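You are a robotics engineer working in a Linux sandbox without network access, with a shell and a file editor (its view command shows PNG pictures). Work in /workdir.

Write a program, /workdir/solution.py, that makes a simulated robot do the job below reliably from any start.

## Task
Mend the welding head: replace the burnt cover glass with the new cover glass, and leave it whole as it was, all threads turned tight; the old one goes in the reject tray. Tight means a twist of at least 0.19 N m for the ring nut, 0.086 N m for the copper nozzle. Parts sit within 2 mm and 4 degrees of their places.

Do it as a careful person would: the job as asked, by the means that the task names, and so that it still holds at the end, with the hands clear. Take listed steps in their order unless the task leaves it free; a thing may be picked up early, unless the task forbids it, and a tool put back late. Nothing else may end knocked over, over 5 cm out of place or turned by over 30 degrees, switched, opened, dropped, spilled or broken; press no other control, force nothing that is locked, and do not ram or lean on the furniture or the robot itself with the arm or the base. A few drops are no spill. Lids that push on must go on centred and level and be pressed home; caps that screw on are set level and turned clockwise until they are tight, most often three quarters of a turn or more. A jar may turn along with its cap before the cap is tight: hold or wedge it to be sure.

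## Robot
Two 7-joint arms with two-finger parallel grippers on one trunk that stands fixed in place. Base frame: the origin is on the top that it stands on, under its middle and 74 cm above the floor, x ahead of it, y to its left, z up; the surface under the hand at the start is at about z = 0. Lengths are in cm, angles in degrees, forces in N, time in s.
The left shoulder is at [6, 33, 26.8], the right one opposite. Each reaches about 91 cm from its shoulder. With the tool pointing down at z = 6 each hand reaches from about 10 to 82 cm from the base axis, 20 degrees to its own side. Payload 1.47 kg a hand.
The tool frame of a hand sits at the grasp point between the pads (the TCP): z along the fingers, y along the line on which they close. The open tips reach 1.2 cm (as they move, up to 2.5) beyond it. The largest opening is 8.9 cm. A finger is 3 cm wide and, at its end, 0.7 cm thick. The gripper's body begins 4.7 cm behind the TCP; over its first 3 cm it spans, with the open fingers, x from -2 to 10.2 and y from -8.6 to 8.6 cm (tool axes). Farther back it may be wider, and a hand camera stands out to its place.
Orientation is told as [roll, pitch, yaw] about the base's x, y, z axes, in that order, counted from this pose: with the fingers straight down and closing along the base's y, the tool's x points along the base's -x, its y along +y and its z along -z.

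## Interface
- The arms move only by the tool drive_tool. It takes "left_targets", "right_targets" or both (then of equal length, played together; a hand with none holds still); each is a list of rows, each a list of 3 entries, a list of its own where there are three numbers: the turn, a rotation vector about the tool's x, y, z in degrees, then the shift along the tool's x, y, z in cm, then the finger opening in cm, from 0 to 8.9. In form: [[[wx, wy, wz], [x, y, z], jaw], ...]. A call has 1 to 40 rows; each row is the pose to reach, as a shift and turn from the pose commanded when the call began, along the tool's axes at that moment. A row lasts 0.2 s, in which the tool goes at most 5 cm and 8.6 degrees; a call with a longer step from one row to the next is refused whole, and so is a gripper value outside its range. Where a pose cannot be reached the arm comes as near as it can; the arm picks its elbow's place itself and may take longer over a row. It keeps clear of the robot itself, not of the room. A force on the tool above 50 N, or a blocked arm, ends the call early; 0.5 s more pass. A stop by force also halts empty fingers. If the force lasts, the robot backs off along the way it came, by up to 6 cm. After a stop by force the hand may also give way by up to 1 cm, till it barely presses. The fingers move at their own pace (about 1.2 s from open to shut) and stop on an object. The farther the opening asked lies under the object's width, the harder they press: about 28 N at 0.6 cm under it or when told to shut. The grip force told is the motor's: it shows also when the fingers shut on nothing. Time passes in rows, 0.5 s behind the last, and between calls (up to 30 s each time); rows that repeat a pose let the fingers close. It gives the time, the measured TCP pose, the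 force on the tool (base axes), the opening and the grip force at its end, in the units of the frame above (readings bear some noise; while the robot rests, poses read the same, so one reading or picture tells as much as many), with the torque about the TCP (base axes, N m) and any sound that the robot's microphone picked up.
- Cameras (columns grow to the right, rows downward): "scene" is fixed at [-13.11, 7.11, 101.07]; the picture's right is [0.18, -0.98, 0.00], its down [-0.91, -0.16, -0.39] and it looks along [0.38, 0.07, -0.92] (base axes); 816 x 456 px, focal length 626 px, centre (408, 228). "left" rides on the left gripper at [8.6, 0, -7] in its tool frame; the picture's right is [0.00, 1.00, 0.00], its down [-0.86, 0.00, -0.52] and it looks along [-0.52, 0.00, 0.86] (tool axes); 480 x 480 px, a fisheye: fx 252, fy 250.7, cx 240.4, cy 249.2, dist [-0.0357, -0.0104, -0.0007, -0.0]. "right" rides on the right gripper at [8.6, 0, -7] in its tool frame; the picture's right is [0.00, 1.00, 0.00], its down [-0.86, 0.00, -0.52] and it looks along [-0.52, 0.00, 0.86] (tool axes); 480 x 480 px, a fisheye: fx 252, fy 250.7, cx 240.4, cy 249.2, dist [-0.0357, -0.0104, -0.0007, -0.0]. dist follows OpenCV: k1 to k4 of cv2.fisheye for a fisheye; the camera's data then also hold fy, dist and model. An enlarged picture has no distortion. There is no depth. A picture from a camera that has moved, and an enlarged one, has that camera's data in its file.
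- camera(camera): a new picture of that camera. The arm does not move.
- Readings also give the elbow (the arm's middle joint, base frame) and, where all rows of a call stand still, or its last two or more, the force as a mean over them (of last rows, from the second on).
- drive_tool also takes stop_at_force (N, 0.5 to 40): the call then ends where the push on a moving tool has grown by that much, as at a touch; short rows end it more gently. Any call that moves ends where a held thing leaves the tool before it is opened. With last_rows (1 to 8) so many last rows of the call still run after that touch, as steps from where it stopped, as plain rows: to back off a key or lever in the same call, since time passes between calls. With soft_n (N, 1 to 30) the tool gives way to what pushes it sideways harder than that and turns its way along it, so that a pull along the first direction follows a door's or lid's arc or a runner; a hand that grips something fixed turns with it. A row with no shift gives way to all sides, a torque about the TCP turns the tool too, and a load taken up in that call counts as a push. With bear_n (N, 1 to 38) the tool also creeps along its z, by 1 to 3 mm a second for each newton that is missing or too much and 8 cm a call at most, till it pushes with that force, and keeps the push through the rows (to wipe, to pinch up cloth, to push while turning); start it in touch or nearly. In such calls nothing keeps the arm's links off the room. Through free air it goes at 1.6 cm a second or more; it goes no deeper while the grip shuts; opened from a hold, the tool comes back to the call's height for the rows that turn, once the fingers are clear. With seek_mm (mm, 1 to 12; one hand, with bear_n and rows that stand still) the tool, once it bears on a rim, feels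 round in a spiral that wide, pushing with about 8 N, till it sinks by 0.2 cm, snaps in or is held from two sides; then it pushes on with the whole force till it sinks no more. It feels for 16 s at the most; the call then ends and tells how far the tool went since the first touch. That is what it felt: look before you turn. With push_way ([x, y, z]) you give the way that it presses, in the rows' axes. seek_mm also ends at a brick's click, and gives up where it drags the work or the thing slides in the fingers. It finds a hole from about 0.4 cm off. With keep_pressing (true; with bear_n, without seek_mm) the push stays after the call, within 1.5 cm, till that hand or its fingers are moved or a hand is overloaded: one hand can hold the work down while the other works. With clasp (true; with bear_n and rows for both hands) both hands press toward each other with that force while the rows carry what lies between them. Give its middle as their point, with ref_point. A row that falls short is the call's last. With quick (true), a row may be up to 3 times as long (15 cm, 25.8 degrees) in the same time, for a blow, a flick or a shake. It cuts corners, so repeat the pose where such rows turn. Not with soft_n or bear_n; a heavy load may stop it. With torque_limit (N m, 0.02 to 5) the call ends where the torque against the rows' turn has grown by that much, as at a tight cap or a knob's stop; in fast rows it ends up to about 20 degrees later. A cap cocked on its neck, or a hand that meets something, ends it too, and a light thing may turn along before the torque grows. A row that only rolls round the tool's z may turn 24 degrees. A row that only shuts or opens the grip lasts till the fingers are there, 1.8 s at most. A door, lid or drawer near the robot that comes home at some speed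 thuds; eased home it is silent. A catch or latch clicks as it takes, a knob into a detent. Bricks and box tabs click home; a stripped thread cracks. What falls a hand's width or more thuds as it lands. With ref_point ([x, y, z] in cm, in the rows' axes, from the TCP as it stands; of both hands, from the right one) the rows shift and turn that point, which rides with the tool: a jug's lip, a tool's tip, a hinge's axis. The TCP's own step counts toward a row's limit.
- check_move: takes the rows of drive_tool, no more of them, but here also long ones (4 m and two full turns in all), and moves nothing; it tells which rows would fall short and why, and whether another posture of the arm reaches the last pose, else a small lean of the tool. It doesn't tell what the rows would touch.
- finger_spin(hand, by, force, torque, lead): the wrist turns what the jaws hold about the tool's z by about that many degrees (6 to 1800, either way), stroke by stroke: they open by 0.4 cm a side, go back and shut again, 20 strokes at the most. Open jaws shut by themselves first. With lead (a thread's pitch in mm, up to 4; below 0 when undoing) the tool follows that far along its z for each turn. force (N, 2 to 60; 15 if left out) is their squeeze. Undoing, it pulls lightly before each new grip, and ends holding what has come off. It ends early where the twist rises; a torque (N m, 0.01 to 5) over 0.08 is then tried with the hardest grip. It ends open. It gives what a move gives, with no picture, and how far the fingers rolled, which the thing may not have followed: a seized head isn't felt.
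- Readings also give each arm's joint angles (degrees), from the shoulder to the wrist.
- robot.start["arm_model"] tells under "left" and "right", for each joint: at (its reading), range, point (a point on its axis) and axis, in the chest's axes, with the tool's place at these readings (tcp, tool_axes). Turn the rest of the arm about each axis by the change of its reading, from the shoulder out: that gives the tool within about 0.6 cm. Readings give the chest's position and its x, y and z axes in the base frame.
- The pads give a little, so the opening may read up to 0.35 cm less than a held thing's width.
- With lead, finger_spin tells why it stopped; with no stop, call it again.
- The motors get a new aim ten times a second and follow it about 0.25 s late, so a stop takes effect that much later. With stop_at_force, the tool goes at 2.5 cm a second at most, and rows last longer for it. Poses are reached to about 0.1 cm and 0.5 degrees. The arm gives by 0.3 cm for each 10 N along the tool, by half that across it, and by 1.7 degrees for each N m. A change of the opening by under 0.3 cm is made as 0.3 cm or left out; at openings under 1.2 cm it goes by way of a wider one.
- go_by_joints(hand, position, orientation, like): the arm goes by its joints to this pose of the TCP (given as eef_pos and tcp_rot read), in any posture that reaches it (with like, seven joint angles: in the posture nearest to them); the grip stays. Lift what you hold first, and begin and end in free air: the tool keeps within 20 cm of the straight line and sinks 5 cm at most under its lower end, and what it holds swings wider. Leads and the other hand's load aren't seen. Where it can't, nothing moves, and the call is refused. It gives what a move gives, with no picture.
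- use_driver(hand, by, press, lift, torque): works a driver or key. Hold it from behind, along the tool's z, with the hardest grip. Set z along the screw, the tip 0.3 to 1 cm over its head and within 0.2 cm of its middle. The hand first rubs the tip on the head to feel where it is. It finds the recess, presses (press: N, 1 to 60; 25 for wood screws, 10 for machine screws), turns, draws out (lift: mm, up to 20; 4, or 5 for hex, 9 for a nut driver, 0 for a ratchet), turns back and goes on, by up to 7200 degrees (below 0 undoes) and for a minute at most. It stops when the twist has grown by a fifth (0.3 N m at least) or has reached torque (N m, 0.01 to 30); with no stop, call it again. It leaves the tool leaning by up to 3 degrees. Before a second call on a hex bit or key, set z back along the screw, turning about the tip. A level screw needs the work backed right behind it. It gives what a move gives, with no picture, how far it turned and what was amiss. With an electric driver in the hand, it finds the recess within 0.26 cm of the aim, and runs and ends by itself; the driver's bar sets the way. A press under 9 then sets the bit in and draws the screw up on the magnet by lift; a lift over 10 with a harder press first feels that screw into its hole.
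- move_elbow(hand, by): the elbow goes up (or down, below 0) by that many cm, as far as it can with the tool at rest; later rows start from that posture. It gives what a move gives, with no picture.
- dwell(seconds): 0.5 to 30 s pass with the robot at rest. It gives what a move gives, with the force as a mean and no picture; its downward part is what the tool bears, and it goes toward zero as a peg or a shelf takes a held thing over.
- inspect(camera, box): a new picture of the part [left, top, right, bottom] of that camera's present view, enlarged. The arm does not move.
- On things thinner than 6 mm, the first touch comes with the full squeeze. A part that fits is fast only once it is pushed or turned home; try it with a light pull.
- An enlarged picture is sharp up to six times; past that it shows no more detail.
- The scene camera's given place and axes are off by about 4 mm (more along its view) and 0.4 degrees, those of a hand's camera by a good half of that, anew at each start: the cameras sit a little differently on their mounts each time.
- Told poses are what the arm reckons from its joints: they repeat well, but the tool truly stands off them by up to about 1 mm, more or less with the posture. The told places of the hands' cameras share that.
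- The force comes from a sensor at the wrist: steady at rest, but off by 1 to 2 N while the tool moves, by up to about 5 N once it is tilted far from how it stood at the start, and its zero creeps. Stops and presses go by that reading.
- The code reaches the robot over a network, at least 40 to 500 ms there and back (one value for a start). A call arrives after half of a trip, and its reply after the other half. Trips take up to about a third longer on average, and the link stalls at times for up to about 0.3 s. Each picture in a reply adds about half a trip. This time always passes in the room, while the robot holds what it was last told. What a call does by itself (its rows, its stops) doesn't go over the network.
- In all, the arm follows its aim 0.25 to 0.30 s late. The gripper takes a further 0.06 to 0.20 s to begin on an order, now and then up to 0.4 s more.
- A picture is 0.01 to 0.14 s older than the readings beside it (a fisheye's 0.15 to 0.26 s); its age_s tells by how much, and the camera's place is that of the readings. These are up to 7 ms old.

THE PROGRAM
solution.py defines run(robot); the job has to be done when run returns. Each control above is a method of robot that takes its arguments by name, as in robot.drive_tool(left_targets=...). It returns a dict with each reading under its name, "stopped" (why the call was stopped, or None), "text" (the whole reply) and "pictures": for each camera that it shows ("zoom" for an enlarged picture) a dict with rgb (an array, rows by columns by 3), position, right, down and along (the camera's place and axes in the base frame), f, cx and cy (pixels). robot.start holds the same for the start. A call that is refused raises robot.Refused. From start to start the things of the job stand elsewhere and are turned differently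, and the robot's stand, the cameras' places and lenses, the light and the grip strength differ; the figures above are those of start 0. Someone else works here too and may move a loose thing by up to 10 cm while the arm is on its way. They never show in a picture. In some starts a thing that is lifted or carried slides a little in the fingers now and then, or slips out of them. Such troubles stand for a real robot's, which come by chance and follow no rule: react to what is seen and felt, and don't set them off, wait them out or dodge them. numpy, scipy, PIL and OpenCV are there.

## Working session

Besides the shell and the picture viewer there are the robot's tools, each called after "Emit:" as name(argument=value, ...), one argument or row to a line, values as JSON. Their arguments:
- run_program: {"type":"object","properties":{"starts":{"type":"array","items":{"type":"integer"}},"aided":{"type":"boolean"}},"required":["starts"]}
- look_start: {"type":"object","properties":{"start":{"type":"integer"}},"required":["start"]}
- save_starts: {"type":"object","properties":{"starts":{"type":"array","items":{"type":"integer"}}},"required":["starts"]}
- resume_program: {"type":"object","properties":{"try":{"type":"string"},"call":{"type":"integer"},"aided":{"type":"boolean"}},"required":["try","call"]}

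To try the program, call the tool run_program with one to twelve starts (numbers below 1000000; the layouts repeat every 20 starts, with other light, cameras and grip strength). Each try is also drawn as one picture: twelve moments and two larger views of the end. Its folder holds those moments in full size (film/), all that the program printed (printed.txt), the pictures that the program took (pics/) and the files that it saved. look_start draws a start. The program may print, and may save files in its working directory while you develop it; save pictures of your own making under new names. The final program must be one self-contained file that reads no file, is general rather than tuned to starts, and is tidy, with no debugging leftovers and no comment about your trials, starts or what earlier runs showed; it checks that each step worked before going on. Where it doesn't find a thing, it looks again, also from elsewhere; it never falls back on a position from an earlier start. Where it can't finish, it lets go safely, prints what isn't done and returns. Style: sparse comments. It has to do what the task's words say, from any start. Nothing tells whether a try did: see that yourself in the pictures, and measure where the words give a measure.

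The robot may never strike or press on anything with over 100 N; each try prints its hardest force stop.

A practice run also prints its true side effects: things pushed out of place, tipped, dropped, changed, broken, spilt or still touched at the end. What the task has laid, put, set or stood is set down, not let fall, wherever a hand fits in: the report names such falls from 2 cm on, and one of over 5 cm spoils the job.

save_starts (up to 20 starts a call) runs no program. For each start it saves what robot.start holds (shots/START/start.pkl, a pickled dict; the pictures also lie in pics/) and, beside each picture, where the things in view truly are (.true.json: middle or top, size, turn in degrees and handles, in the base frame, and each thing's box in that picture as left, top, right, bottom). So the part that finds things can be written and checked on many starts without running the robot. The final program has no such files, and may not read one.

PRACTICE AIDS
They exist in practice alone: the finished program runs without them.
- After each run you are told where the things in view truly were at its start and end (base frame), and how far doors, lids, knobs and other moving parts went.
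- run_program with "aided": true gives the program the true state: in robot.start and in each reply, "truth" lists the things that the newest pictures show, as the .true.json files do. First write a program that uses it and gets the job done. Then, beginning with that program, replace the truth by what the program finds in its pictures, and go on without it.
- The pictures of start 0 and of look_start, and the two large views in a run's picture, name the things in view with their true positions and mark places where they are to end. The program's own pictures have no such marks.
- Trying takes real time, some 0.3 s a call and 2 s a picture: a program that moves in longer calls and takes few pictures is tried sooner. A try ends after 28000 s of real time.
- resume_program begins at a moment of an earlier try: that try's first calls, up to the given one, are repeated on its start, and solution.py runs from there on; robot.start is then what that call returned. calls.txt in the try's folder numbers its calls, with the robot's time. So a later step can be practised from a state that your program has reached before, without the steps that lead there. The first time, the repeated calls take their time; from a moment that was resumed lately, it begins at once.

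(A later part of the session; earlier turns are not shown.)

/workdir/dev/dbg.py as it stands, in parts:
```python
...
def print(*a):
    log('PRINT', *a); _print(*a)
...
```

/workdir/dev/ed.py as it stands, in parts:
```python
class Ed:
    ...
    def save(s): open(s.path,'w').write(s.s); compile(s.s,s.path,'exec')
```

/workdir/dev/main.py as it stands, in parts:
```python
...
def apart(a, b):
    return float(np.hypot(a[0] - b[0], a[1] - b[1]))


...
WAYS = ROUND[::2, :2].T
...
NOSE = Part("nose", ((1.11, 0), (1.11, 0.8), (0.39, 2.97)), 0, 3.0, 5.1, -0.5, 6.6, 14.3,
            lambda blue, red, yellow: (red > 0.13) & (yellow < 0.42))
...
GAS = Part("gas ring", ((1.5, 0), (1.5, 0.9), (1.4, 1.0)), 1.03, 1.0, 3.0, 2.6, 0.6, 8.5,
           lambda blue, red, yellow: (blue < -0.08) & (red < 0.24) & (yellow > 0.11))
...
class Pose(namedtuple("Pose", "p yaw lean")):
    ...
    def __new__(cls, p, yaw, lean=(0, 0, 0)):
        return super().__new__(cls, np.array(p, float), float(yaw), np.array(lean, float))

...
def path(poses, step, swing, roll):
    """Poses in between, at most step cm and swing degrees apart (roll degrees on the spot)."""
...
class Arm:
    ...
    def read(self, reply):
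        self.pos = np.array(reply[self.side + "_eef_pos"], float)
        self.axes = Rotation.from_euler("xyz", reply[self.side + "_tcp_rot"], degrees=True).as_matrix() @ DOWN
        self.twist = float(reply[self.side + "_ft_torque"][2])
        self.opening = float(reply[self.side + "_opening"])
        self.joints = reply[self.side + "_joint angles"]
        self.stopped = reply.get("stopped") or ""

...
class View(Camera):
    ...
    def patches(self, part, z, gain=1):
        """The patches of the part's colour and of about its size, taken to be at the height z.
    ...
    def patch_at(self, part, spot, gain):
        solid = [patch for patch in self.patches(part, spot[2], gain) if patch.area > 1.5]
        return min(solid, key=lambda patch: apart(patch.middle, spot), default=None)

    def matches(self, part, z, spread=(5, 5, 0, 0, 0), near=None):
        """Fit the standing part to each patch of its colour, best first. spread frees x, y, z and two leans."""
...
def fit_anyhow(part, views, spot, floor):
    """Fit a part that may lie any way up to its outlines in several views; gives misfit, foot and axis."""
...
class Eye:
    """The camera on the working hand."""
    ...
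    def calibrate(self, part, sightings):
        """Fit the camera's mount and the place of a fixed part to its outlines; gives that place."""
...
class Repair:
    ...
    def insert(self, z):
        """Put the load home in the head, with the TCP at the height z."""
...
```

View /workdir/v.png

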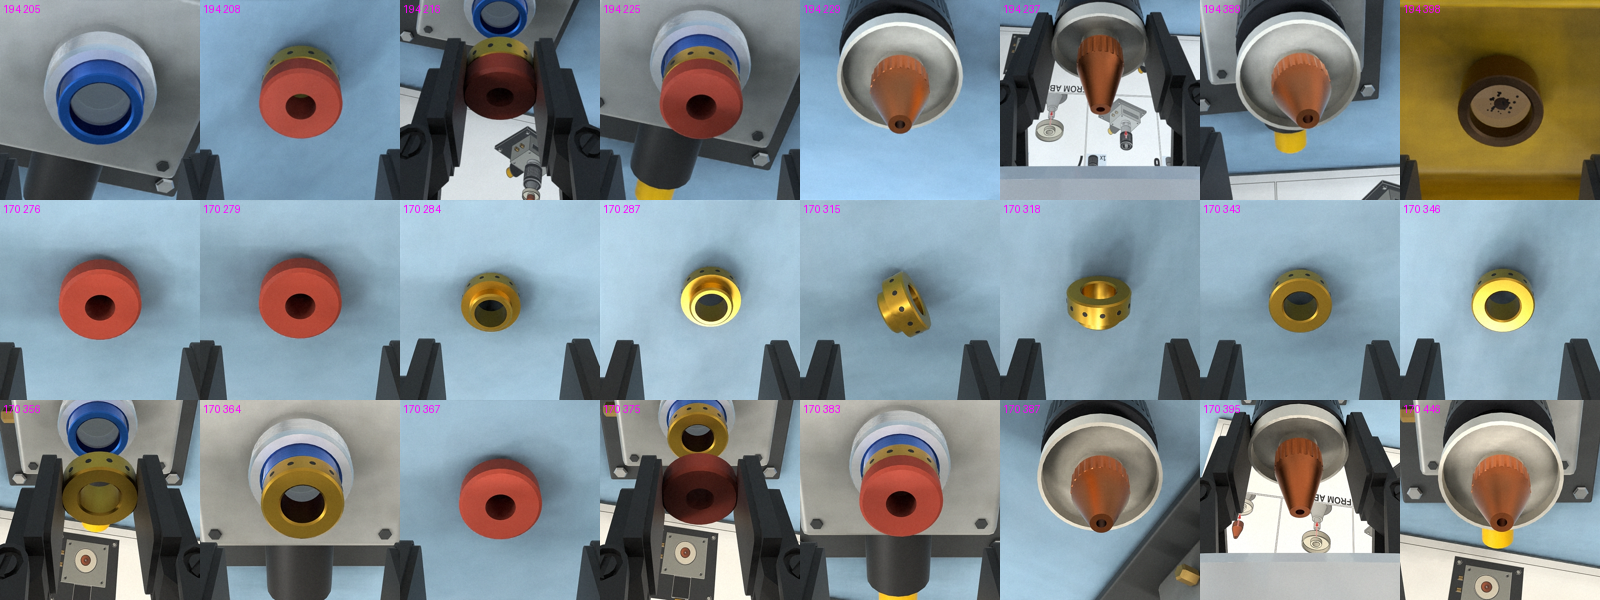

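View /workdir/runs/060_start170/film.png

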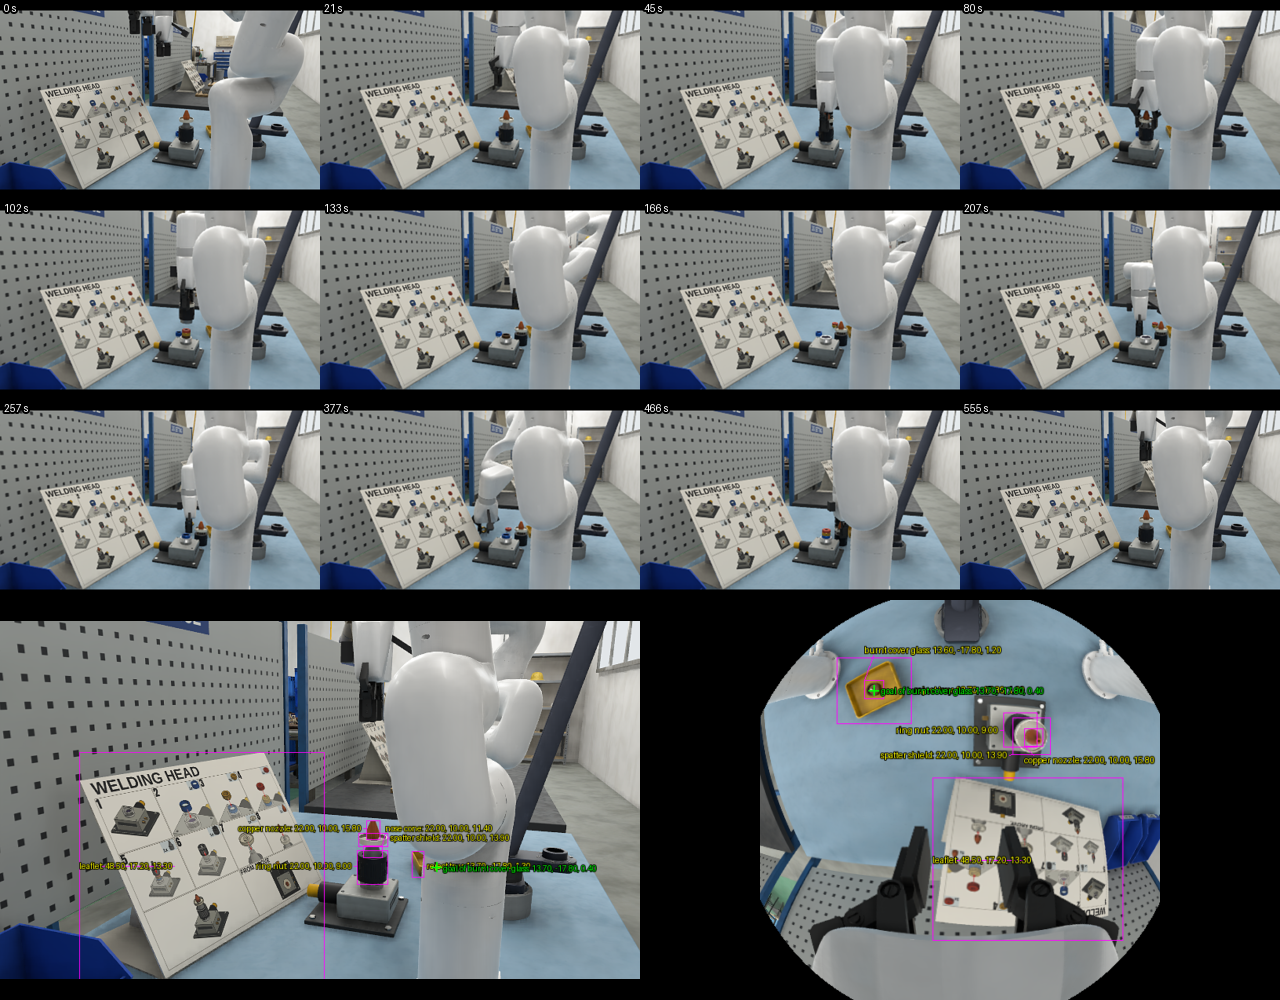

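Emit:
run_program(
  starts=[181,182,184,185,187,188,189,190,191,192,193,198],
)

```text
start 181: the program ran to its end; ended at 289 s after 220 calls; force stops 0; side effects: none; picture: runs/061_start181/film.png
truly, at the start (base frame, cm): new cover glass middle [17.8, -18.8, 0.8], turned 64.0 degrees; nose cone middle [27.0, 10.0, 11.4], turned -90.0 degrees; spatter shield middle [27.0, 10.0, 13.9], turned -90.0 degrees; ring nut middle [27.0, 10.0, 9.0], turned -90.0 degrees; copper nozzle middle [27.0, 10.0, 15.8], turned -90.0 degrees; reject tray top [33.3, -10.7, 0.4], turned -154.0 degrees; leaflet middle [53.9, 11.2, 13.3], turned -97.0 degrees; reject tray middle [33.3, -10.7, 1.3], turned -154.0 degrees
truly, at the end (base frame, cm): new cover glass middle [27.0, 10.0, 7.7], turned 65.0 degrees; nose cone middle [27.1, 10.0, 11.4], turned -91.0 degrees; spatter shield middle [27.1, 10.0, 13.9], turned -91.0 degrees; ring nut middle [27.0, 10.0, 9.0], turned -118.0 degrees; copper nozzle middle [27.1, 10.0, 15.8], turned -91.0 degrees; burnt cover glass middle [33.2, -10.6, 1.2], turned -75.0 degrees; reject tray top [33.3, -10.6, 0.4], turned -154.0 degrees; reject tray middle [33.3, -10.6, 1.3], turned -154.0 degrees; leaflet middle [53.9, 11.2, 13.3], turned -97.0 degrees
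The cover glass is replaced and the ring nut is tight.

start 182: the program ran to its end; ended at 313 s after 206 calls; force stops 0; side effects: none; picture: runs/061_start182/film.png
truly, at the start (base frame, cm): new cover glass middle [12.1, 0.9, 0.8], turned 85.0 degrees; nose cone middle [27.0, 25.0, 11.4], turned -90.0 degrees; spatter shield middle [27.0, 25.0, 13.9], turned -90.0 degrees; ring nut middle [27.0, 25.0, 9.0], turned -90.0 degrees; copper nozzle middle [27.0, 25.0, 15.8], turned -90.0 degrees; reject tray top [21.6, 7.5, 0.4], turned -84.0 degrees; leaflet middle [51.1, 30.2, 13.3], turned -71.0 degrees; reject tray middle [21.6, 7.5, 1.3], turned -84.0 degrees
truly, at the end (base frame, cm): new cover glass middle [12.1, 0.9, 0.8], turned 85.0 degrees; gas ring middle [27.0, 25.2, 9.2], turned -97.0 degrees; seal ring middle [15.0, 17.9, 0.8], turned -90.0 degrees; nose cone middle [33.0, 11.9, 3.8], turned -90.0 degrees; spatter shield middle [33.0, 11.9, 6.3], turned -90.0 degrees; ring nut middle [33.0, 11.9, 2.3], turned -123.0 degrees; copper nozzle middle [33.0, 11.9, 8.1], turned -90.0 degrees; burnt cover glass middle [27.0, 25.0, 7.7], turned -92.0 degrees; reject tray top [21.6, 7.5, 0.4], turned -84.0 degrees; reject tray middle [21.6, 7.5, 1.3], turned -84.0 degrees; leaflet middle [51.1, 30.2, 13.3], turned -71.0 degrees
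Trying again: the seal ring is not where it was put
Stopped: the gas ring is not to be found. Not done: take the rings out; put the burnt glass in the tray; fit the new glass; put the rings back; screw the nose on tight; see that the burnt glass is still in the tray

start 184: the program ran to its end; ended at 741 s after 416 calls; force stops 0; side effects: none; picture: runs/061_start184/film.png
truly, at the start (base frame, cm): new cover glass middle [18.9, 13.5, 0.8], turned -150.0 degrees; nose cone middle [27.0, 25.0, 11.4], turned -90.0 degrees; spatter shield middle [27.0, 25.0, 13.9], turned -90.0 degrees; ring nut middle [27.0, 25.0, 9.0], turned -90.0 degrees; copper nozzle middle [27.0, 25.0, 15.8], turned -90.0 degrees; reject tray top [24.5, -0.7, 0.4], turned -75.0 degrees; leaflet middle [54.4, 28.8, 13.3], turned -94.0 degrees; reject tray middle [24.5, -0.7, 1.3], turned -75.0 degrees; bench bin middle [58.0, 67.0, 4.3], turned -90.0 degrees
truly, at the end (base frame, cm): new cover glass middle [27.0, 25.0, 7.7], turned -150.0 degrees; nose cone middle [27.0, 25.0, 11.4], turned -105.0 degrees; spatter shield middle [27.0, 25.0, 13.9], turned -105.0 degrees; ring nut middle [27.0, 25.0, 9.0], turned -130.0 degrees; copper nozzle middle [27.0, 25.0, 15.8], turned -105.0 degrees; burnt cover glass middle [24.5, -0.9, 1.2], turned -98.0 degrees; reject tray top [24.5, -0.7, 0.4], turned -75.0 degrees; reject tray middle [24.5, -0.7, 1.3], turned -75.0 degrees
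Trying again: the gas ring slipped out of the fingers
Trying again: the gas ring is not between the fingers
The cover glass is replaced and the ring nut is tight.

start 185: the program ran to its end; ended at 315 s after 236 calls; force stops 0; side effects: none; picture: runs/061_start185/film.png
truly, at the start (base frame, cm): new cover glass middle [24.7, -6.4, 0.8], turned 96.0 degrees; nose cone middle [27.0, 10.0, 11.4], turned -90.0 degrees; spatter shield middle [27.0, 10.0, 13.9], turned -90.0 degrees; ring nut middle [27.0, 10.0, 9.0], turned -90.0 degrees; copper nozzle middle [27.0, 10.0, 15.8], turned -90.0 degrees; reject tray top [26.4, -18.7, 0.4], turned -56.0 degrees; leaflet middle [52.1, 14.0, 13.3], turned -74.0 degrees; reject tray middle [26.4, -18.7, 1.3], turned -56.0 degrees
truly, at the end (base frame, cm): new cover glass middle [27.0, 10.0, 7.7], turned 140.0 degrees; nose cone middle [27.0, 10.0, 11.4], turned -89.0 degrees; spatter shield middle [27.0, 10.0, 13.9], turned -89.0 degrees; ring nut middle [27.0, 10.0, 9.0], turned -114.0 degrees; copper nozzle middle [27.0, 10.0, 15.8], turned -89.0 degrees; burnt cover glass middle [26.4, -18.6, 1.2], turned -90.0 degrees; reject tray top [26.4, -18.6, 0.4], turned -56.0 degrees; reject tray middle [26.4, -18.6, 1.3], turned -56.0 degrees; leaflet middle [52.1, 14.0, 13.3], turned -74.0 degrees
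Trying again: the nose slipped out of the fingers
The cover glass is replaced and the ring nut is tight.

start 187: the program ran to its end; ended at 279 s after 224 calls; force stops 0; side effects: none; picture: runs/061_start187/film.png
truly, at the start (base frame, cm): new cover glass middle [39.8, 0.4, 0.8], turned 147.0 degrees; nose cone middle [32.0, 20.0, 11.4], turned -90.0 degrees; spatter shield middle [32.0, 20.0, 13.9], turned -90.0 degrees; ring nut middle [32.0, 20.0, 9.0], turned -90.0 degrees; copper nozzle middle [32.0, 20.0, 15.8], turned -90.0 degrees; reject tray top [40.9, -13.4, 0.4], turned -86.0 degrees; leaflet middle [62.2, 27.5, 13.3], turned -87.0 degrees; reject tray middle [40.9, -13.4, 1.3], turned -86.0 degrees
truly, at the end (base frame, cm): new cover glass middle [32.0, 20.0, 7.7], turned 147.0 degrees; nose cone middle [32.0, 20.0, 11.4], turned -106.0 degrees; spatter shield middle [32.0, 20.0, 13.9], turned -106.0 degrees; ring nut middle [32.0, 20.0, 9.0], turned -132.0 degrees; copper nozzle middle [32.0, 20.0, 15.8], turned -106.0 degrees; burnt cover glass middle [40.9, -13.3, 1.2], turned -91.0 degrees; reject tray top [40.9, -13.4, 0.4], turned -86.0 degrees; reject tray middle [40.9, -13.4, 1.3], turned -86.0 degrees
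The cover glass is replaced and the ring nut is tight.

start 188: the program ran to its end; ended at 343 s after 234 calls; force stops 0; side effects: none; picture: runs/061_start188/film.png
truly, at the start (base frame, cm): new cover glass middle [19.5, 7.0, 0.8], turned 64.0 degrees; nose cone middle [27.0, 25.0, 11.4], turned -90.0 degrees; spatter shield middle [27.0, 25.0, 13.9], turned -90.0 degrees; ring nut middle [27.0, 25.0, 9.0], turned -90.0 degrees; copper nozzle middle [27.0, 25.0, 15.8], turned -90.0 degrees; reject tray top [30.7, 2.8, 0.4], turned -36.0 degrees; reject tray middle [30.7, 2.8, 1.3], turned -36.0 degrees; leaflet middle [52.9, 18.0, 13.3], turned -99.0 degrees
truly, at the end (base frame, cm): new cover glass middle [27.0, 25.0, 7.7], turned 64.0 degrees; nose cone middle [27.0, 24.9, 11.4], turned -88.0 degrees; spatter shield middle [27.0, 24.9, 13.9], turned -88.0 degrees; ring nut middle [27.0, 25.0, 9.0], turned -119.0 degrees; copper nozzle middle [27.0, 24.9, 15.8], turned -88.0 degrees; burnt cover glass middle [30.8, 2.6, 1.2], turned -90.0 degrees; reject tray top [30.8, 2.9, 0.4], turned -36.0 degrees; reject tray middle [30.8, 2.9, 1.3], turned -36.0 degrees; leaflet middle [52.9, 18.0, 13.3], turned -99.0 degrees
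Trying again: the nose slipped out of the fingers
The cover glass is replaced and the ring nut is tight.

start 189: the program ran to its end; ended at 362 s after 237 calls; force stops 0; side effects: none; picture: runs/061_start189/film.png
truly, at the start (base frame, cm): new cover glass middle [33.5, -9.4, 0.8], turned 35.0 degrees; nose cone middle [27.0, 10.0, 11.4], turned -90.0 degrees; spatter shield middle [27.0, 10.0, 13.9], turned -90.0 degrees; ring nut middle [27.0, 10.0, 9.0], turned -90.0 degrees; copper nozzle middle [27.0, 10.0, 15.8], turned -90.0 degrees; reject tray top [17.1, -13.3, 0.4], turned -123.0 degrees; leaflet middle [53.3, -2.3, 13.3], turned -86.0 degrees; reject tray middle [17.1, -13.3, 1.3], turned -123.0 degrees
truly, at the end (base frame, cm): new cover glass middle [27.0, 10.0, 7.7], turned 36.0 degrees; nose cone middle [26.9, 10.0, 11.4], turned -127.0 degrees; spatter shield middle [26.9, 10.0, 13.9], turned -127.0 degrees; ring nut middle [27.0, 10.0, 9.0], turned -165.0 degrees; copper nozzle middle [26.9, 10.0, 15.8], turned -127.0 degrees; burnt cover glass middle [17.2, -13.4, 1.2], turned -91.0 degrees; reject tray top [17.1, -13.3, 0.4], turned -123.0 degrees; reject tray middle [17.1, -13.3, 1.3], turned -123.0 degrees; leaflet middle [53.3, -2.3, 13.3], turned -86.0 degrees
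Trying again: the nose slipped out of the fingers
The cover glass is replaced and the ring nut is tight.

start 190: the program ran to its end; ended at 409 s after 301 calls; force stops 0; side effects: none; picture: runs/061_start190/film.png
truly, at the start (base frame, cm): new cover glass middle [29.9, -11.0, 0.8], turned -23.0 degrees; nose cone middle [22.0, 10.0, 11.4], turned -90.0 degrees; spatter shield middle [22.0, 10.0, 13.9], turned -90.0 degrees; ring nut middle [22.0, 10.0, 9.0], turned -90.0 degrees; copper nozzle middle [22.0, 10.0, 15.8], turned -90.0 degrees; reject tray top [13.7, -17.8, 0.4], turned -72.0 degrees; leaflet middle [48.5, 17.2, 13.3], turned -103.0 degrees; reject tray middle [13.7, -17.8, 1.3], turned -72.0 degrees
truly, at the end (base frame, cm): new cover glass middle [22.0, 10.0, 7.7], turned -23.0 degrees; nose cone middle [22.0, 9.9, 11.4], turned -90.0 degrees; spatter shield middle [22.0, 9.9, 13.9], turned -90.0 degrees; ring nut middle [22.0, 10.0, 9.0], turned -118.0 degrees; copper nozzle middle [22.0, 9.9, 15.8], turned -90.0 degrees; burnt cover glass middle [13.6, -17.7, 1.2], turned -91.0 degrees; reject tray top [13.7, -17.8, 0.4], turned -72.0 degrees; leaflet middle [48.5, 17.2, 13.3], turned -103.0 degrees; reject tray middle [13.7, -17.8, 1.3], turned -72.0 degrees
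The cover glass is replaced and the ring nut is tight.

start 191: the program ran to its end; ended at 351 s after 230 calls; force stops 0; side effects: none; picture: runs/061_start191/film.png
truly, at the start (base frame, cm): new cover glass middle [29.4, -2.0, 0.8], turned 177.0 degrees; nose cone middle [27.0, 10.0, 11.4], turned -90.0 degrees; spatter shield middle [27.0, 10.0, 13.9], turned -90.0 degrees; ring nut middle [27.0, 10.0, 9.0], turned -90.0 degrees; copper nozzle middle [27.0, 10.0, 15.8], turned -90.0 degrees; reject tray top [17.9, -12.7, 0.4], turned 73.0 degrees; leaflet middle [51.3, 10.5, 13.3], turned -102.0 degrees; bench bin middle [58.0, 52.0, 4.3], turned -90.0 degrees
truly, at the end (base frame, cm): new cover glass middle [27.0, 10.0, 7.7], turned -134.0 degrees; nose cone middle [27.0, 10.0, 11.4], turned -92.0 degrees; spatter shield middle [27.0, 10.0, 13.9], turned -92.0 degrees; ring nut middle [27.0, 10.0, 9.0], turned -117.0 degrees; copper nozzle middle [27.0, 10.0, 15.8], turned -92.0 degrees; burnt cover glass middle [17.9, -12.6, 1.2], turned -91.0 degrees; reject tray top [17.9, -12.7, 0.4], turned 73.0 degrees; reject tray middle [17.9, -12.7, 1.3], turned 73.0 degrees; leaflet middle [51.3, 10.5, 13.3], turned -102.0 degrees
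The cover glass is replaced and the ring nut is tight.

start 192: the program ran to its end; ended at 331 s after 229 calls; force stops 0; side effects: none; picture: runs/061_start192/film.png
truly, at the start (base frame, cm): new cover glass middle [17.3, 15.8, 0.8], turned -164.0 degrees; nose cone middle [27.0, 25.0, 11.4], turned -90.0 degrees; spatter shield middle [27.0, 25.0, 13.9], turned -90.0 degrees; ring nut middle [27.0, 25.0, 9.0], turned -90.0 degrees; copper nozzle middle [27.0, 25.0, 15.8], turned -90.0 degrees; reject tray top [29.9, 3.6, 0.4], turned 62.0 degrees; leaflet middle [52.8, 21.3, 13.3], turned -79.0 degrees; reject tray middle [29.9, 3.6, 1.3], turned 62.0 degrees
truly, at the end (base frame, cm): new cover glass middle [27.0, 25.0, 7.7], turned -165.0 degrees; nose cone middle [27.0, 25.0, 11.4], turned -91.0 degrees; spatter shield middle [27.0, 25.0, 13.9], turned -91.0 degrees; ring nut middle [27.0, 25.0, 9.0], turned -117.0 degrees; copper nozzle middle [27.0, 25.0, 15.8], turned -91.0 degrees; burnt cover glass middle [30.1, 3.5, 1.2], turned -105.0 degrees; reject tray top [29.9, 3.6, 0.4], turned 62.0 degrees; reject tray middle [29.9, 3.6, 1.3], turned 62.0 degrees; leaflet middle [52.8, 21.3, 13.3], turned -79.0 degrees
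The cover glass is replaced and the ring nut is tight.

start 193: the program ran to its end; ended at 277 s after 222 calls; force stops 0; side effects: none; picture: runs/061_start193/film.png
truly, at the start (base frame, cm): new cover glass middle [23.2, 10.2, 0.8], turned -129.0 degrees; nose cone middle [27.0, 20.0, 11.4], turned -90.0 degrees; spatter shield middle [27.0, 20.0, 13.9], turned -90.0 degrees; ring nut middle [27.0, 20.0, 9.0], turned -90.0 degrees; copper nozzle middle [27.0, 20.0, 15.8], turned -90.0 degrees; reject tray top [31.9, -1.4, 0.4], turned -116.0 degrees; bench bin middle [58.0, 62.0, 4.3], turned -90.0 degrees; leaflet middle [51.4, 11.7, 13.3], turned -85.0 degrees; reject tray middle [31.9, -1.4, 1.3], turned -116.0 degrees
truly, at the end (base frame, cm): nose cone middle [27.0, 20.0, 11.4], turned -90.0 degrees; spatter shield middle [27.0, 20.0, 13.9], turned -90.0 degrees; ring nut middle [27.0, 20.0, 9.0], turned -118.0 degrees; copper nozzle middle [27.0, 20.0, 15.8], turned -90.0 degrees; burnt cover glass middle [32.1, -1.4, 1.2], turned -120.0 degrees; reject tray top [31.9, -1.4, 0.4], turned -116.0 degrees; reject tray middle [31.9, -1.4, 1.3], turned -116.0 degrees; leaflet middle [51.4, 11.7, 13.3], turned -85.0 degrees
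The cover glass is replaced and the ring nut is tight.

start 198: the program ran to its end; ended at 378 s after 260 calls; force stops 0; side effects: none; picture: runs/061_start198/film.png
truly, at the start (base frame, cm): new cover glass middle [3.5, -7.9, 0.8], turned -82.0 degrees; nose cone middle [17.0, 20.0, 11.4], turned -90.0 degrees; spatter shield middle [17.0, 20.0, 13.9], turned -90.0 degrees; ring nut middle [17.0, 20.0, 9.0], turned -90.0 degrees; copper nozzle middle [17.0, 20.0, 15.8], turned -90.0 degrees; reject tray top [27.8, -10.0, 0.4], turned -79.0 degrees; leaflet middle [41.2, 27.1, 13.3], turned -80.0 degrees; bench bin middle [48.0, 62.0, 4.3], turned -90.0 degrees; reject tray middle [27.8, -10.0, 1.3], turned -79.0 degrees; bench bin middle [48.0, 78.0, 4.3], turned -93.0 degrees
truly, at the end (base frame, cm): nose cone middle [17.0, 20.0, 11.4], turned -90.0 degrees; spatter shield middle [17.0, 20.0, 13.9], turned -90.0 degrees; ring nut middle [17.0, 20.0, 9.0], turned -48.0 degrees; copper nozzle middle [17.0, 20.0, 15.8], turned -90.0 degrees; burnt cover glass middle [27.7, -10.2, 1.2], turned -90.0 degrees; reject tray top [27.8, -9.9, 0.4], turned -79.0 degrees; reject tray middle [27.8, -9.9, 1.3], turned -79.0 degrees; leaflet middle [41.2, 27.1, 13.3], turned -80.0 degrees
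The cover glass is replaced and the ring nut is tight.
```

```bash
cd /workdir; python3 - <<'E'
from PIL import Image, ImageDraw
import glob
run='061_start182'
fs=sorted(glob.glob(f'runs/{run}/pics/*_zoom.png'))
print([f[-12:-9] for f in fs]); print([f[-13:-10] for f in sorted(glob.glob(f'runs/{run}/pics/*_right.png'))])
fs=fs[5:29]
W=Image.new('RGB',(6*260,((len(fs)+5)//6)*260))
for i,f in enumerate(fs):
    im=Image.open(f).convert('RGB').resize((260,260)); ImageDraw.Draw(im).text((3,3),f[-12:-9],fill=(255,0,255))
    W.paste(im,((i%6)*260,(i//6)*260))
W.save('v.png')
E
sed -n 78,206p runs/061_start182/calls.txt | awk '{printf "%s:%s:%s ", $1,$2,substr($4,1,3)}'
```

```text
['009', '012', '016', '026', '113', '117', '135', '139', '144', '147', '170', '173', '176', '181', '185', '189']
['000', '005', '019', '020', '021', '102', '125', '148', '152', '155', '159', '163', '166', '193', '237']
78:104.1:dri 79:105.4:dri 80:107.0:dri 81:107.3:che 82:109.0:dri 83:110.2:dri 84:110.4:cam 85:111.6:dri 86:117.7:dri 87:120.2:dri 88:121.5:dri 89:123.2:dri 90:123.4:che 91:124.6:dri 92:124.8:ins 93:126.3:dri 94:126.6:che 95:128.5:dri 96:128.7:ins 97:130.1:dri 98:132.2:dri 99:134.3:dri 100:135.8:dri 101:136.1:che 102:138.1:dri 103:138.2:cam 104:139.5:dri 105:143.7:dri 106:146.3:dri 107:147.7:dri 108:149.0:dri 109:149.2:che 110:150.4:dri 111:150.6:ins 112:152.4:dri 113:152.6:che 114:153.9:dri 115:154.1:ins 116:154.7:che 117:155.8:dri 118:156.9:dri 119:157.1:ins 120:157.5:che 121:159.8:dri 122:160.0:ins 123:160.3:cam 124:160.7:che 125:176.1:dri 126:176.3:cam 127:176.7:che 128:184.1:dri 129:184.3:cam 130:184.7:che 131:198.4:dri 132:198.6:cam 133:199.0:che 134:209.8:dri 135:210.0:cam 136:210.4:che 137:220.1:dri 138:220.3:cam 139:220.7:che 140:237.2:dri 141:237.3:ins 142:238.0:che 143:241.1:dri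 144:241.2:ins 145:242.2:che 146:245.2:dri 147:245.4:ins 148:247.1:che 149:252.5:dri 150:253.8:dri 151:254.0:ins 152:256.1:che 153:261.3:dri 154:264.2:dri 155:264.4:ins 156:266.9:che 157:269.9:dri 158:270.1:ins 159:273.1:che 160:290.3:dri 161:290.5:cam 162:291.0:che 163:291.2:che 164:291.4:che 165:291.6:che 166:291.8:che 167:292.0:che 168:292.2:che 169:292.4:che 170:292.7:che 171:292.9:che 172:293.1:che 173:293.2:che 174:293.5:che 175:293.7:che 176:293.9:che 177:294.1:che 178:294.4:che 179:294.6:che 180:294.8:che 181:295.0:che 182:295.3:che 183:295.5:che 184:295.6:che 185:295.8:che 186:296.1:che 187:296.3:che 188:296.5:che 189:296.7:che 190:297.0:che 191:297.2:che 192:297.3:che 193:297.5:che 194:297.8:che 195:298.0:che 196:298.2:che 197:298.4:che 198:298.6:che 199:298.8:che 200:299.0:che 201:299.2:che 202:299.4:che 203:310.0:dri 204:310.2:cam 205:311.6:dri 206:312.8:dri 
```

View /workdir/v.png

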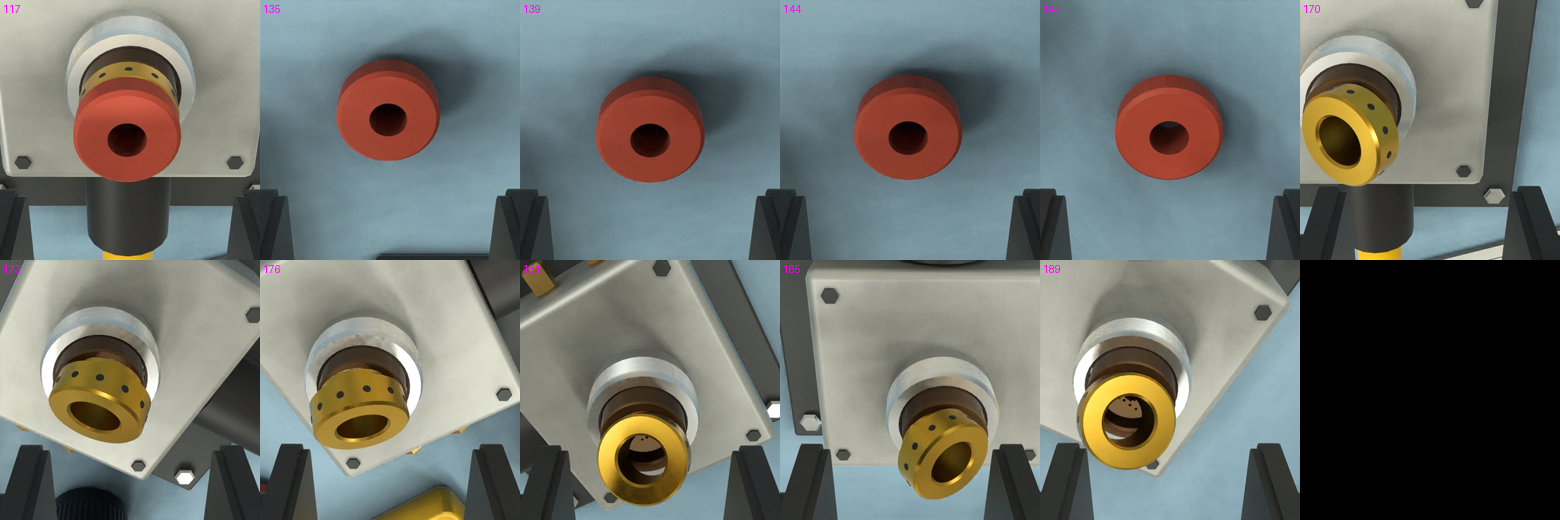

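```bash
cd /workdir; cat > dev/off.py <<'E'
import sys,json,glob; sys.path.insert(0,'/workdir/dev')
from main import *
from PIL import Image
def load(f):
    p=json.load(open(f+'.json')); p={k:(np.array(v) if isinstance(v,list) and k!='dist' else v) for k,v in p.items()}
    p['rgb']=np.array(Image.open(f+'.png').convert('RGB')); return p
def setup(run):
    f=load(f'/workdir/runs/{run}/pics/000_right'); palm=np.median(f["rgb"][430:460,180:300].reshape(-1,3),axis=0)+1
    bal=(palm[1]/palm).astype(np.float32); seen=[]
    for z in sorted(glob.glob(f'/workdir/runs/{run}/pics/*_zoom.png'))[:6]:
        v=View(load(z[:-4]),np.zeros(6),bal); seen+=[(v,m) for m in v.matches(NOSE,NOSE.home)[:1] if m.misfit<0.08]
        if len(seen)==3: break
    e=Eye.__new__(Eye); head=e.calibrate(NOSE,seen)
    return head,(lambda name: View(load(f'/workdir/runs/{run}/pics/{name}'),e.mount,bal))
E
cat > /tmp/t182.py <<'E'
exec(open('/workdir/dev/off.py').read())
head,V=setup('061_start182'); print(head)
vs=[V(f'{n}_zoom') for n in (170,173,176,181,185,189)]
spot=np.array([27,25.2,9.2]); tiles=[]
for v in vs:
    p=v.patch_at(GAS,spot,1); print(p and (np.round(p.middle,2),round(p.length,2),round(p.area,2)))
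    m=cv2.morphologyEx(GAS.colour(*v.tints).astype(np.uint8),cv2.MORPH_OPEN,np.ones((5,5)))
    a=v.picture['rgb'].copy(); cv2.drawContours(a,cv2.findContours(m,cv2.RETR_LIST,cv2.CHAIN_APPROX_NONE)[0],-1,(255,0,255),1)
    y=cv2.applyColorMap(np.clip(v.tints[2]*400,0,255).astype(np.uint8),cv2.COLORMAP_JET)[...,::-1]
    r=cv2.applyColorMap(np.clip(v.tints[1]*800,0,255).astype(np.uint8),cv2.COLORMAP_JET)[...,::-1]
    tiles.append(np.vstack([cv2.resize(x,(260,260),interpolation=cv2.INTER_AREA) for x in (a,np.ascontiguousarray(y),np.ascontiguousarray(r))]))
Image.fromarray(np.hstack(tiles)).save('v.png')
for i in range(6):
    for j in range(i):
        m,f,a=fit_anyhow(GAS,[vs[j],vs[i]],spot,BODY); print(j,i,round(m,3),np.round(f,2),np.round(a,2))
for n in (148,152,155,159,163,166,193,237):
    v=V(f'{n}_right'); print(n,[(np.round(p.middle[:2],1).tolist(),round(p.length,1),round(p.area/p.length**2,2)) for p in v.patches(GAS,9.0) if apart(p.middle,head)<4][:4])
E
python3 /tmp/t182.py
```

```text
[27.02911312 24.98103762 14.3       ]
(array([26.96, 25.12,  9.2 ]), np.float64(3.49), np.float64(8.06))
(array([26.81, 25.37,  9.2 ]), np.float64(3.24), np.float64(6.89))
(array([27.21, 25.54,  9.2 ]), np.float64(3.41), np.float64(6.98))
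(array([26.91, 24.79,  9.2 ]), np.float64(3.98), np.float64(9.14))
(array([27.35, 25.19,  9.2 ]), np.float64(3.83), np.float64(8.25))
(array([27.14, 24.83,  9.2 ]), np.float64(3.91), np.float64(8.84))
0 1 0.151 [26.99 25.33  8.83] [-0.21 -0.26  0.94]
0 2 0.186 [26.95 25.26  9.47] [ 0.08 -0.19 -0.98]
1 2 0.149 [26.94 24.88  8.77] [0.1  0.87 0.49]
0 3 0.241 [27.05 25.28  8.87] [-0.12 -0.4   0.91]
1 3 0.256 [27.03 25.28  8.75] [-0.09 -0.35  0.93]
2 3 0.39 [27.03 25.36  8.82] [ 0.04 -0.38  0.93]
0 4 0.283 [27.19 25.24  9.44] [-0.16 -0.15 -0.98]
1 4 0.206 [27.13 25.53  9.33] [-0.28 -0.62 -0.73]
2 4 0.245 [27.36 25.48  9.32] [-0.6  -0.45 -0.66]
3 4 0.388 [27.06 25.38  8.86] [ 0.2  -0.49  0.85]
0 5 0.168 [27.04 25.32  8.91] [-0.24 -0.45  0.86]
1 5 0.192 [26.99 25.34  8.79] [-0.11 -0.33  0.94]
2 5 0.332 [26.94 25.27  8.66] [ 0.09 -0.2   0.98]
3 5 0.394 [27.13 24.53  9.89] [-0.26  0.69 -0.68]
4 5 0.388 [27.01 25.37  8.88] [ 0.1  -0.54  0.83]
148 []
152 [([27.1, 24.8], np.float64(3.9), np.float64(0.58)), ([27.1, 24.8], np.float64(4.0), np.float64(0.6)), ([27.1, 24.7], np.float64(4.1), np.float64(0.6)), ([27.1, 24.8], np.float64(4.0), np.float64(0.6))]
155 [([27.2, 24.5], np.float64(3.8), np.float64(0.56)), ([27.1, 24.6], np.float64(4.0), np.float64(0.56)), ([27.1, 24.6], np.float64(4.1), np.float64(0.57)), ([27.2, 24.6], np.float64(4.0), np.float64(0.55))]
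159 [([26.9, 24.9], np.float64(3.5), np.float64(0.68)), ([27.0, 24.8], np.float64(3.7), np.float64(0.66)), ([27.0, 24.9], np.float64(3.7), np.float64(0.68)), ([27.0, 24.8], np.float64(3.7), np.float64(0.66))]
163 [([27.1, 24.7], np.float64(3.7), np.float64(0.52)), ([27.2, 24.7], np.float64(3.9), np.float64(0.55)), ([27.1, 24.7], np.float64(3.9), np.float64(0.59)), ([27.2, 24.6], np.float64(3.9), np.float64(0.55))]
166 [([27.0, 24.6], np.float64(3.9), np.float64(0.54)), ([26.9, 24.4], np.float64(4.0), np.float64(0.54)), ([26.9, 24.4], np.float64(4.0), np.float64(0.56)), ([26.9, 24.4], np.float64(4.0), np.float64(0.54))]
193 [([27.3, 25.9], np.float64(1.8), np.float64(0.52)), ([27.4, 23.6], np.float64(2.6), np.float64(0.35)), ([27.4, 24.4], np.float64(3.7), np.float64(0.44)), ([27.5, 24.8], np.float64(3.9), np.float64(0.5))]
237 [([27.2, 25.1], np.float64(3.7), np.float64(0.61)), ([27.1, 25.1], np.float64(3.8), np.float64(0.6)), ([27.1, 25.1], np.float64(3.9), np.float64(0.61)), ([27.1, 25.1], np.float64(3.8), np.float64(0.6))]
```

View /workdir/v.png

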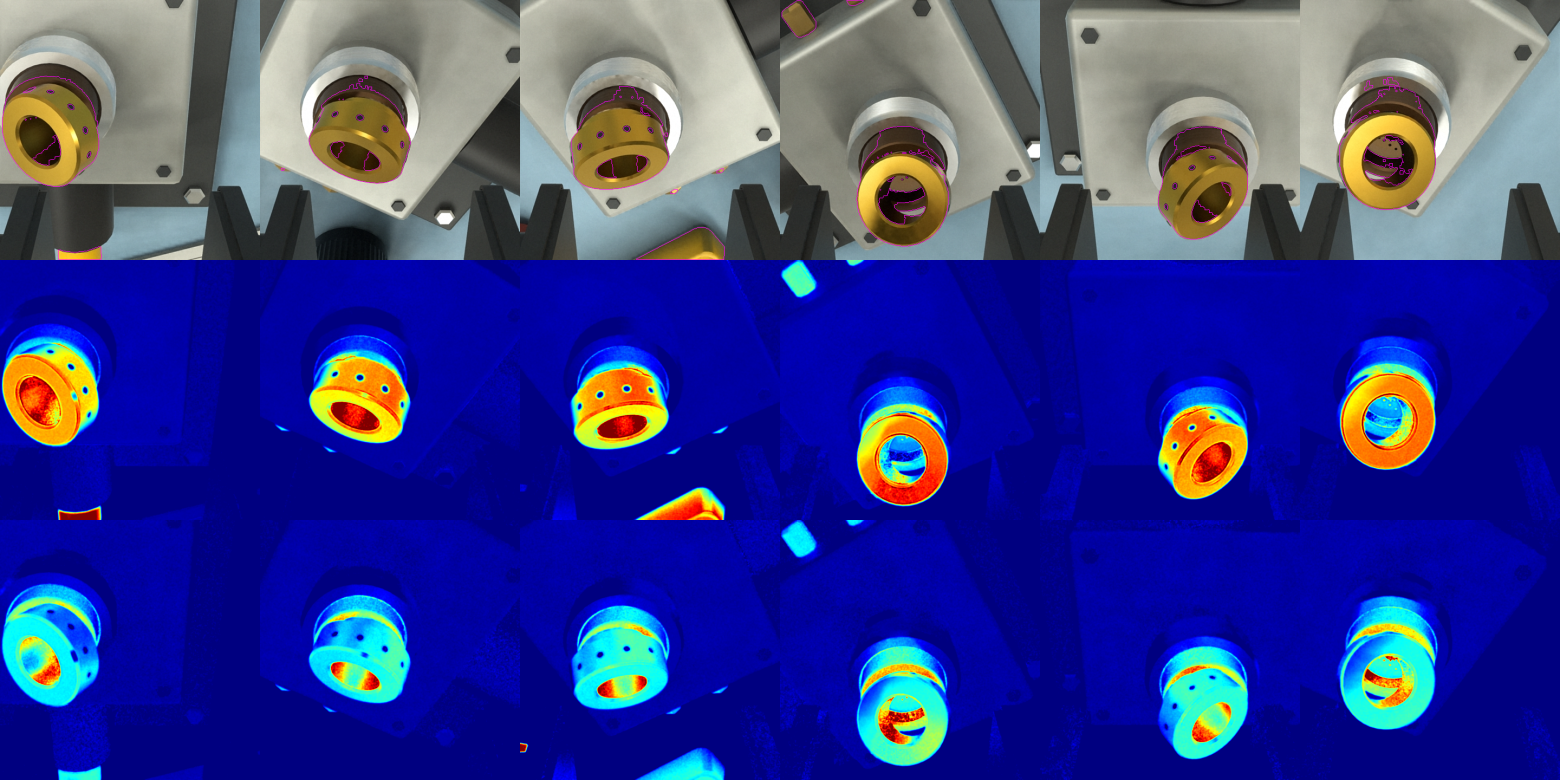

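```bash
cd /workdir; nproc; cat > /tmp/t182b.py <<'E'
exec(open('/workdir/dev/off.py').read())
head,V=setup('061_start182')
vs=[V(f'{n}_zoom') for n in (170,173,176,181,185,189)]
spot=np.array([27,25.2,9.2])
from multiprocessing import Pool
def job(k):
    G=GAS._replace(colour=lambda blue,red,yellow:(blue<-0.08)&(red<0.24)&(yellow>0.11)&(yellow>k*red))
    out=[]
    for i in range(6):
        for j in range(i):
            m,f,a=fit_anyhow(G,[vs[j],vs[i]],spot,BODY); out.append(f'{j}{i}:{m:.3f}/{np.round(a,2).tolist()}')
    return f'{k} '+' '.join(out)
with Pool(4) as p: print('\n'.join(p.map(job,(1.3,1.6,1.9,2.2))))
E
OMP_NUM_THREADS=1 python3 /tmp/t182b.py; ls runs/*/pics/*_zoom.png | wc -l
```

```text
2
1.3 01:0.071/[-0.14, -0.44, 0.89] 02:0.071/[-0.08, -0.44, 0.9] 12:0.098/[-0.05, -0.99, -0.13] 03:0.089/[-0.13, -0.41, 0.9] 13:0.134/[-0.09, -0.39, 0.92] 23:0.101/[0.04, -0.46, 0.89] 04:0.091/[-0.09, -0.46, 0.88] 14:0.084/[-0.03, -0.42, 0.91] 24:0.061/[0.09, -0.43, 0.9] 34:0.104/[0.06, -0.5, 0.86] 05:0.070/[-0.18, -0.45, 0.88] 15:0.068/[-0.09, -0.36, 0.93] 25:0.087/[-0.01, -0.41, 0.91] 35:0.097/[-0.27, 0.7, -0.66] 45:0.121/[0.04, -0.51, 0.86]
1.6 01:0.036/[-0.09, -0.49, 0.87] 02:0.037/[-0.08, -0.49, 0.87] 12:0.028/[-0.05, -0.48, 0.87] 03:0.048/[-0.11, -0.48, 0.87] 13:0.054/[-0.06, -0.51, 0.86] 23:0.056/[-0.02, -0.53, 0.85] 04:0.044/[-0.08, -0.48, 0.87] 14:0.038/[-0.05, -0.48, 0.88] 24:0.036/[-0.02, -0.5, 0.87] 34:0.043/[-0.01, -0.52, 0.85] 05:0.029/[-0.12, -0.48, 0.87] 15:0.031/[-0.07, -0.48, 0.87] 25:0.031/[-0.03, -0.5, 0.86] 35:0.028/[-0.14, -0.56, 0.82] 45:0.039/[0.02, -0.5, 0.86]
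1.9 01:0.033/[-0.09, -0.5, 0.86] 02:0.033/[-0.08, -0.49, 0.87] 12:0.022/[-0.05, -0.51, 0.86] 03:0.039/[-0.12, -0.48, 0.87] 13:0.048/[-0.06, -0.52, 0.85] 23:0.049/[-0.04, -0.55, 0.84] 04:0.035/[-0.09, -0.49, 0.86] 14:0.029/[-0.05, -0.5, 0.87] 24:0.030/[-0.03, -0.51, 0.86] 34:0.039/[-0.03, -0.53, 0.85] 05:0.042/[-0.11, -0.48, 0.87] 15:0.033/[-0.05, -0.51, 0.86] 25:0.031/[-0.01, -0.5, 0.86] 35:0.034/[-0.09, 0.53, -0.84] 45:0.030/[0.02, -0.5, 0.86]
2.2 01:0.033/[-0.08, -0.5, 0.86] 02:0.031/[-0.09, -0.51, 0.86] 12:0.024/[-0.05, -0.52, 0.86] 03:0.035/[-0.15, -0.49, 0.86] 13:0.062/[-0.06, -0.53, 0.85] 23:0.057/[-0.07, -0.56, 0.83] 04:0.030/[-0.09, -0.5, 0.86] 14:0.033/[-0.06, -0.5, 0.86] 24:0.026/[-0.04, -0.51, 0.86] 34:0.047/[-0.06, -0.55, 0.83] 05:0.041/[-0.1, -0.49, 0.87] 15:0.040/[-0.04, -0.51, 0.86] 25:0.036/[-0.03, -0.52, 0.86] 35:0.053/[-0.09, 0.53, -0.84] 45:0.034/[0.02, -0.5, 0.87]
5510
```

```bash
cd /workdir; cat > /tmp/arch.py <<'E'
exec(open('/workdir/dev/off.py').read())
import os,pickle
from multiprocessing import Pool
def big(mask):
    m=cv2.morphologyEx(mask.astype(np.uint8),cv2.MORPH_OPEN,np.ones((5,5)))
    cs=[c for c in cv2.findContours(m,cv2.RETR_EXTERNAL,cv2.CHAIN_APPROX_NONE)[0] if c.min()>1 and (c.max((0,1))<np.array(m.shape[::-1])-2).all()]
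    return max(cs,key=cv2.contourArea,default=None)
def job(run):
    out=[]
    try: f=load(f'{run}/pics/000_right')
    except Exception: return out
    palm=np.median(f["rgb"][430:460,180:300].reshape(-1,3),axis=0)+1; bal=(palm[1]/palm).astype(np.float32)
    for z in sorted(glob.glob(f'{run}/pics/*_zoom.png'))[4:]:
        v=View(load(z[:-4]),np.zeros(6),bal); b,r,y=v.tints
        old=GAS.colour(b,r,y); c=big(old); H=old.shape[0]
        if c is None or cv2.contourArea(c)<0.006*H*H: continue
        ins=np.zeros(old.shape,np.uint8); cv2.drawContours(ins,[c],-1,1,-1); ins=(ins>0)&old
        seal=(r>0.25).mean()>0.03
        ratio=np.median(y[ins]/np.maximum(r[ins],1e-3)); res=[]
        for k in (1.5,1.7,1.9):
            new=old&(y>k*r); d=big(new&ins)
            res.append((round(float(new[ins].mean()),2), 999 if d is None else round(float(np.percentile(abs((c[:,0]@WAYS).max(0)-(d[:,0]@WAYS).max(0)),75)/H*8),3)))
        out.append((z,bool(seal),round(float(ratio),2),round(float(np.median(y[ins])),2),res))
    return out
runs=sorted(glob.glob('runs/0[3-6]*'))
with Pool(2) as p: R=sum(p.map(job,runs,1),[])
pickle.dump(R,open('/tmp/arch.pkl','wb')); print(len(runs),len(R))
for seal in (True,False):
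    a=np.array([x[2] for x in R if x[1]==seal]); print(seal,len(a),np.histogram(np.minimum(a,4.9),np.arange(0,5.1,.25))[0])
E
time OMP_NUM_THREADS=1 python3 /tmp/arch.py
```

```text
218 2063
True 1524 [  0   0   1 275   0   9   2   1   1  60 286  60   7  13  17   9   2   4
   9 768]
False 539 [  0   0   1  12  35 199   3   3   0   6   5   0   1   5  18  46  16  18
   6 165]
real	0m37.060s
user	0m55.747s
sys	0m4.765s
```

```bash
cd /workdir; cat > /tmp/arch2.py <<'E'
import pickle,numpy as np
from PIL import Image, ImageDraw
R=pickle.load(open('/tmp/arch.pkl','rb'))
A=[x for x in R if not x[1] and x[2]>1.5]
for i,k in enumerate((1.5,1.7,1.9)):
    d=np.array([x[4][i][1] for x in A]); print(k,len(A),np.percentile(d,[50,75,90,95,99]).round(3), 'kept',np.percentile([x[4][i][0] for x in A],[1,5,25,50]))
S=[x for x in R if x[1] and x[2]>1.5]
for i,k in enumerate((1.5,1.7,1.9)): print('seal',k,np.percentile([x[4][i][0] for x in S],[0,1,5,25,50]))
A.sort(key=lambda x:-x[4][1][1]); S.sort(key=lambda x:x[4][1][0])
sel=A[:16]+S[:4]+[x for x in S if 2.3<x[2]<2.8][::100][:4]
W=Image.new('RGB',(8*190,3*190))
for i,x in enumerate(sel):
    im=Image.open(x[0]).convert('RGB').resize((190,190)); ImageDraw.Draw(im).text((2,2),f'{x[0][5:17]} {x[0][-12:-9]}\n{x[2]} {x[4][1]}',fill=(255,0,255)); W.paste(im,((i%8)*190,(i//8)*190))
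W.save('v.png')
E
python3 /tmp/arch2.py
```

```text
1.5 292 [0.    0.    0.    0.    0.353] kept [0.7064 0.95   1.     1.    ]
1.7 292 [0.    0.    0.    0.04  0.459] kept [0.5946 0.95   1.     1.    ]
1.9 292 [0.    0.    0.01  0.086 0.671] kept [0.451 0.94  1.    1.   ]
seal 1.5 [0.53   0.8138 0.92   0.95   0.97  ]
seal 1.7 [0.39   0.7838 0.88   0.93   0.96  ]
seal 1.9 [0.27 0.75 0.83 0.91 0.94]
```

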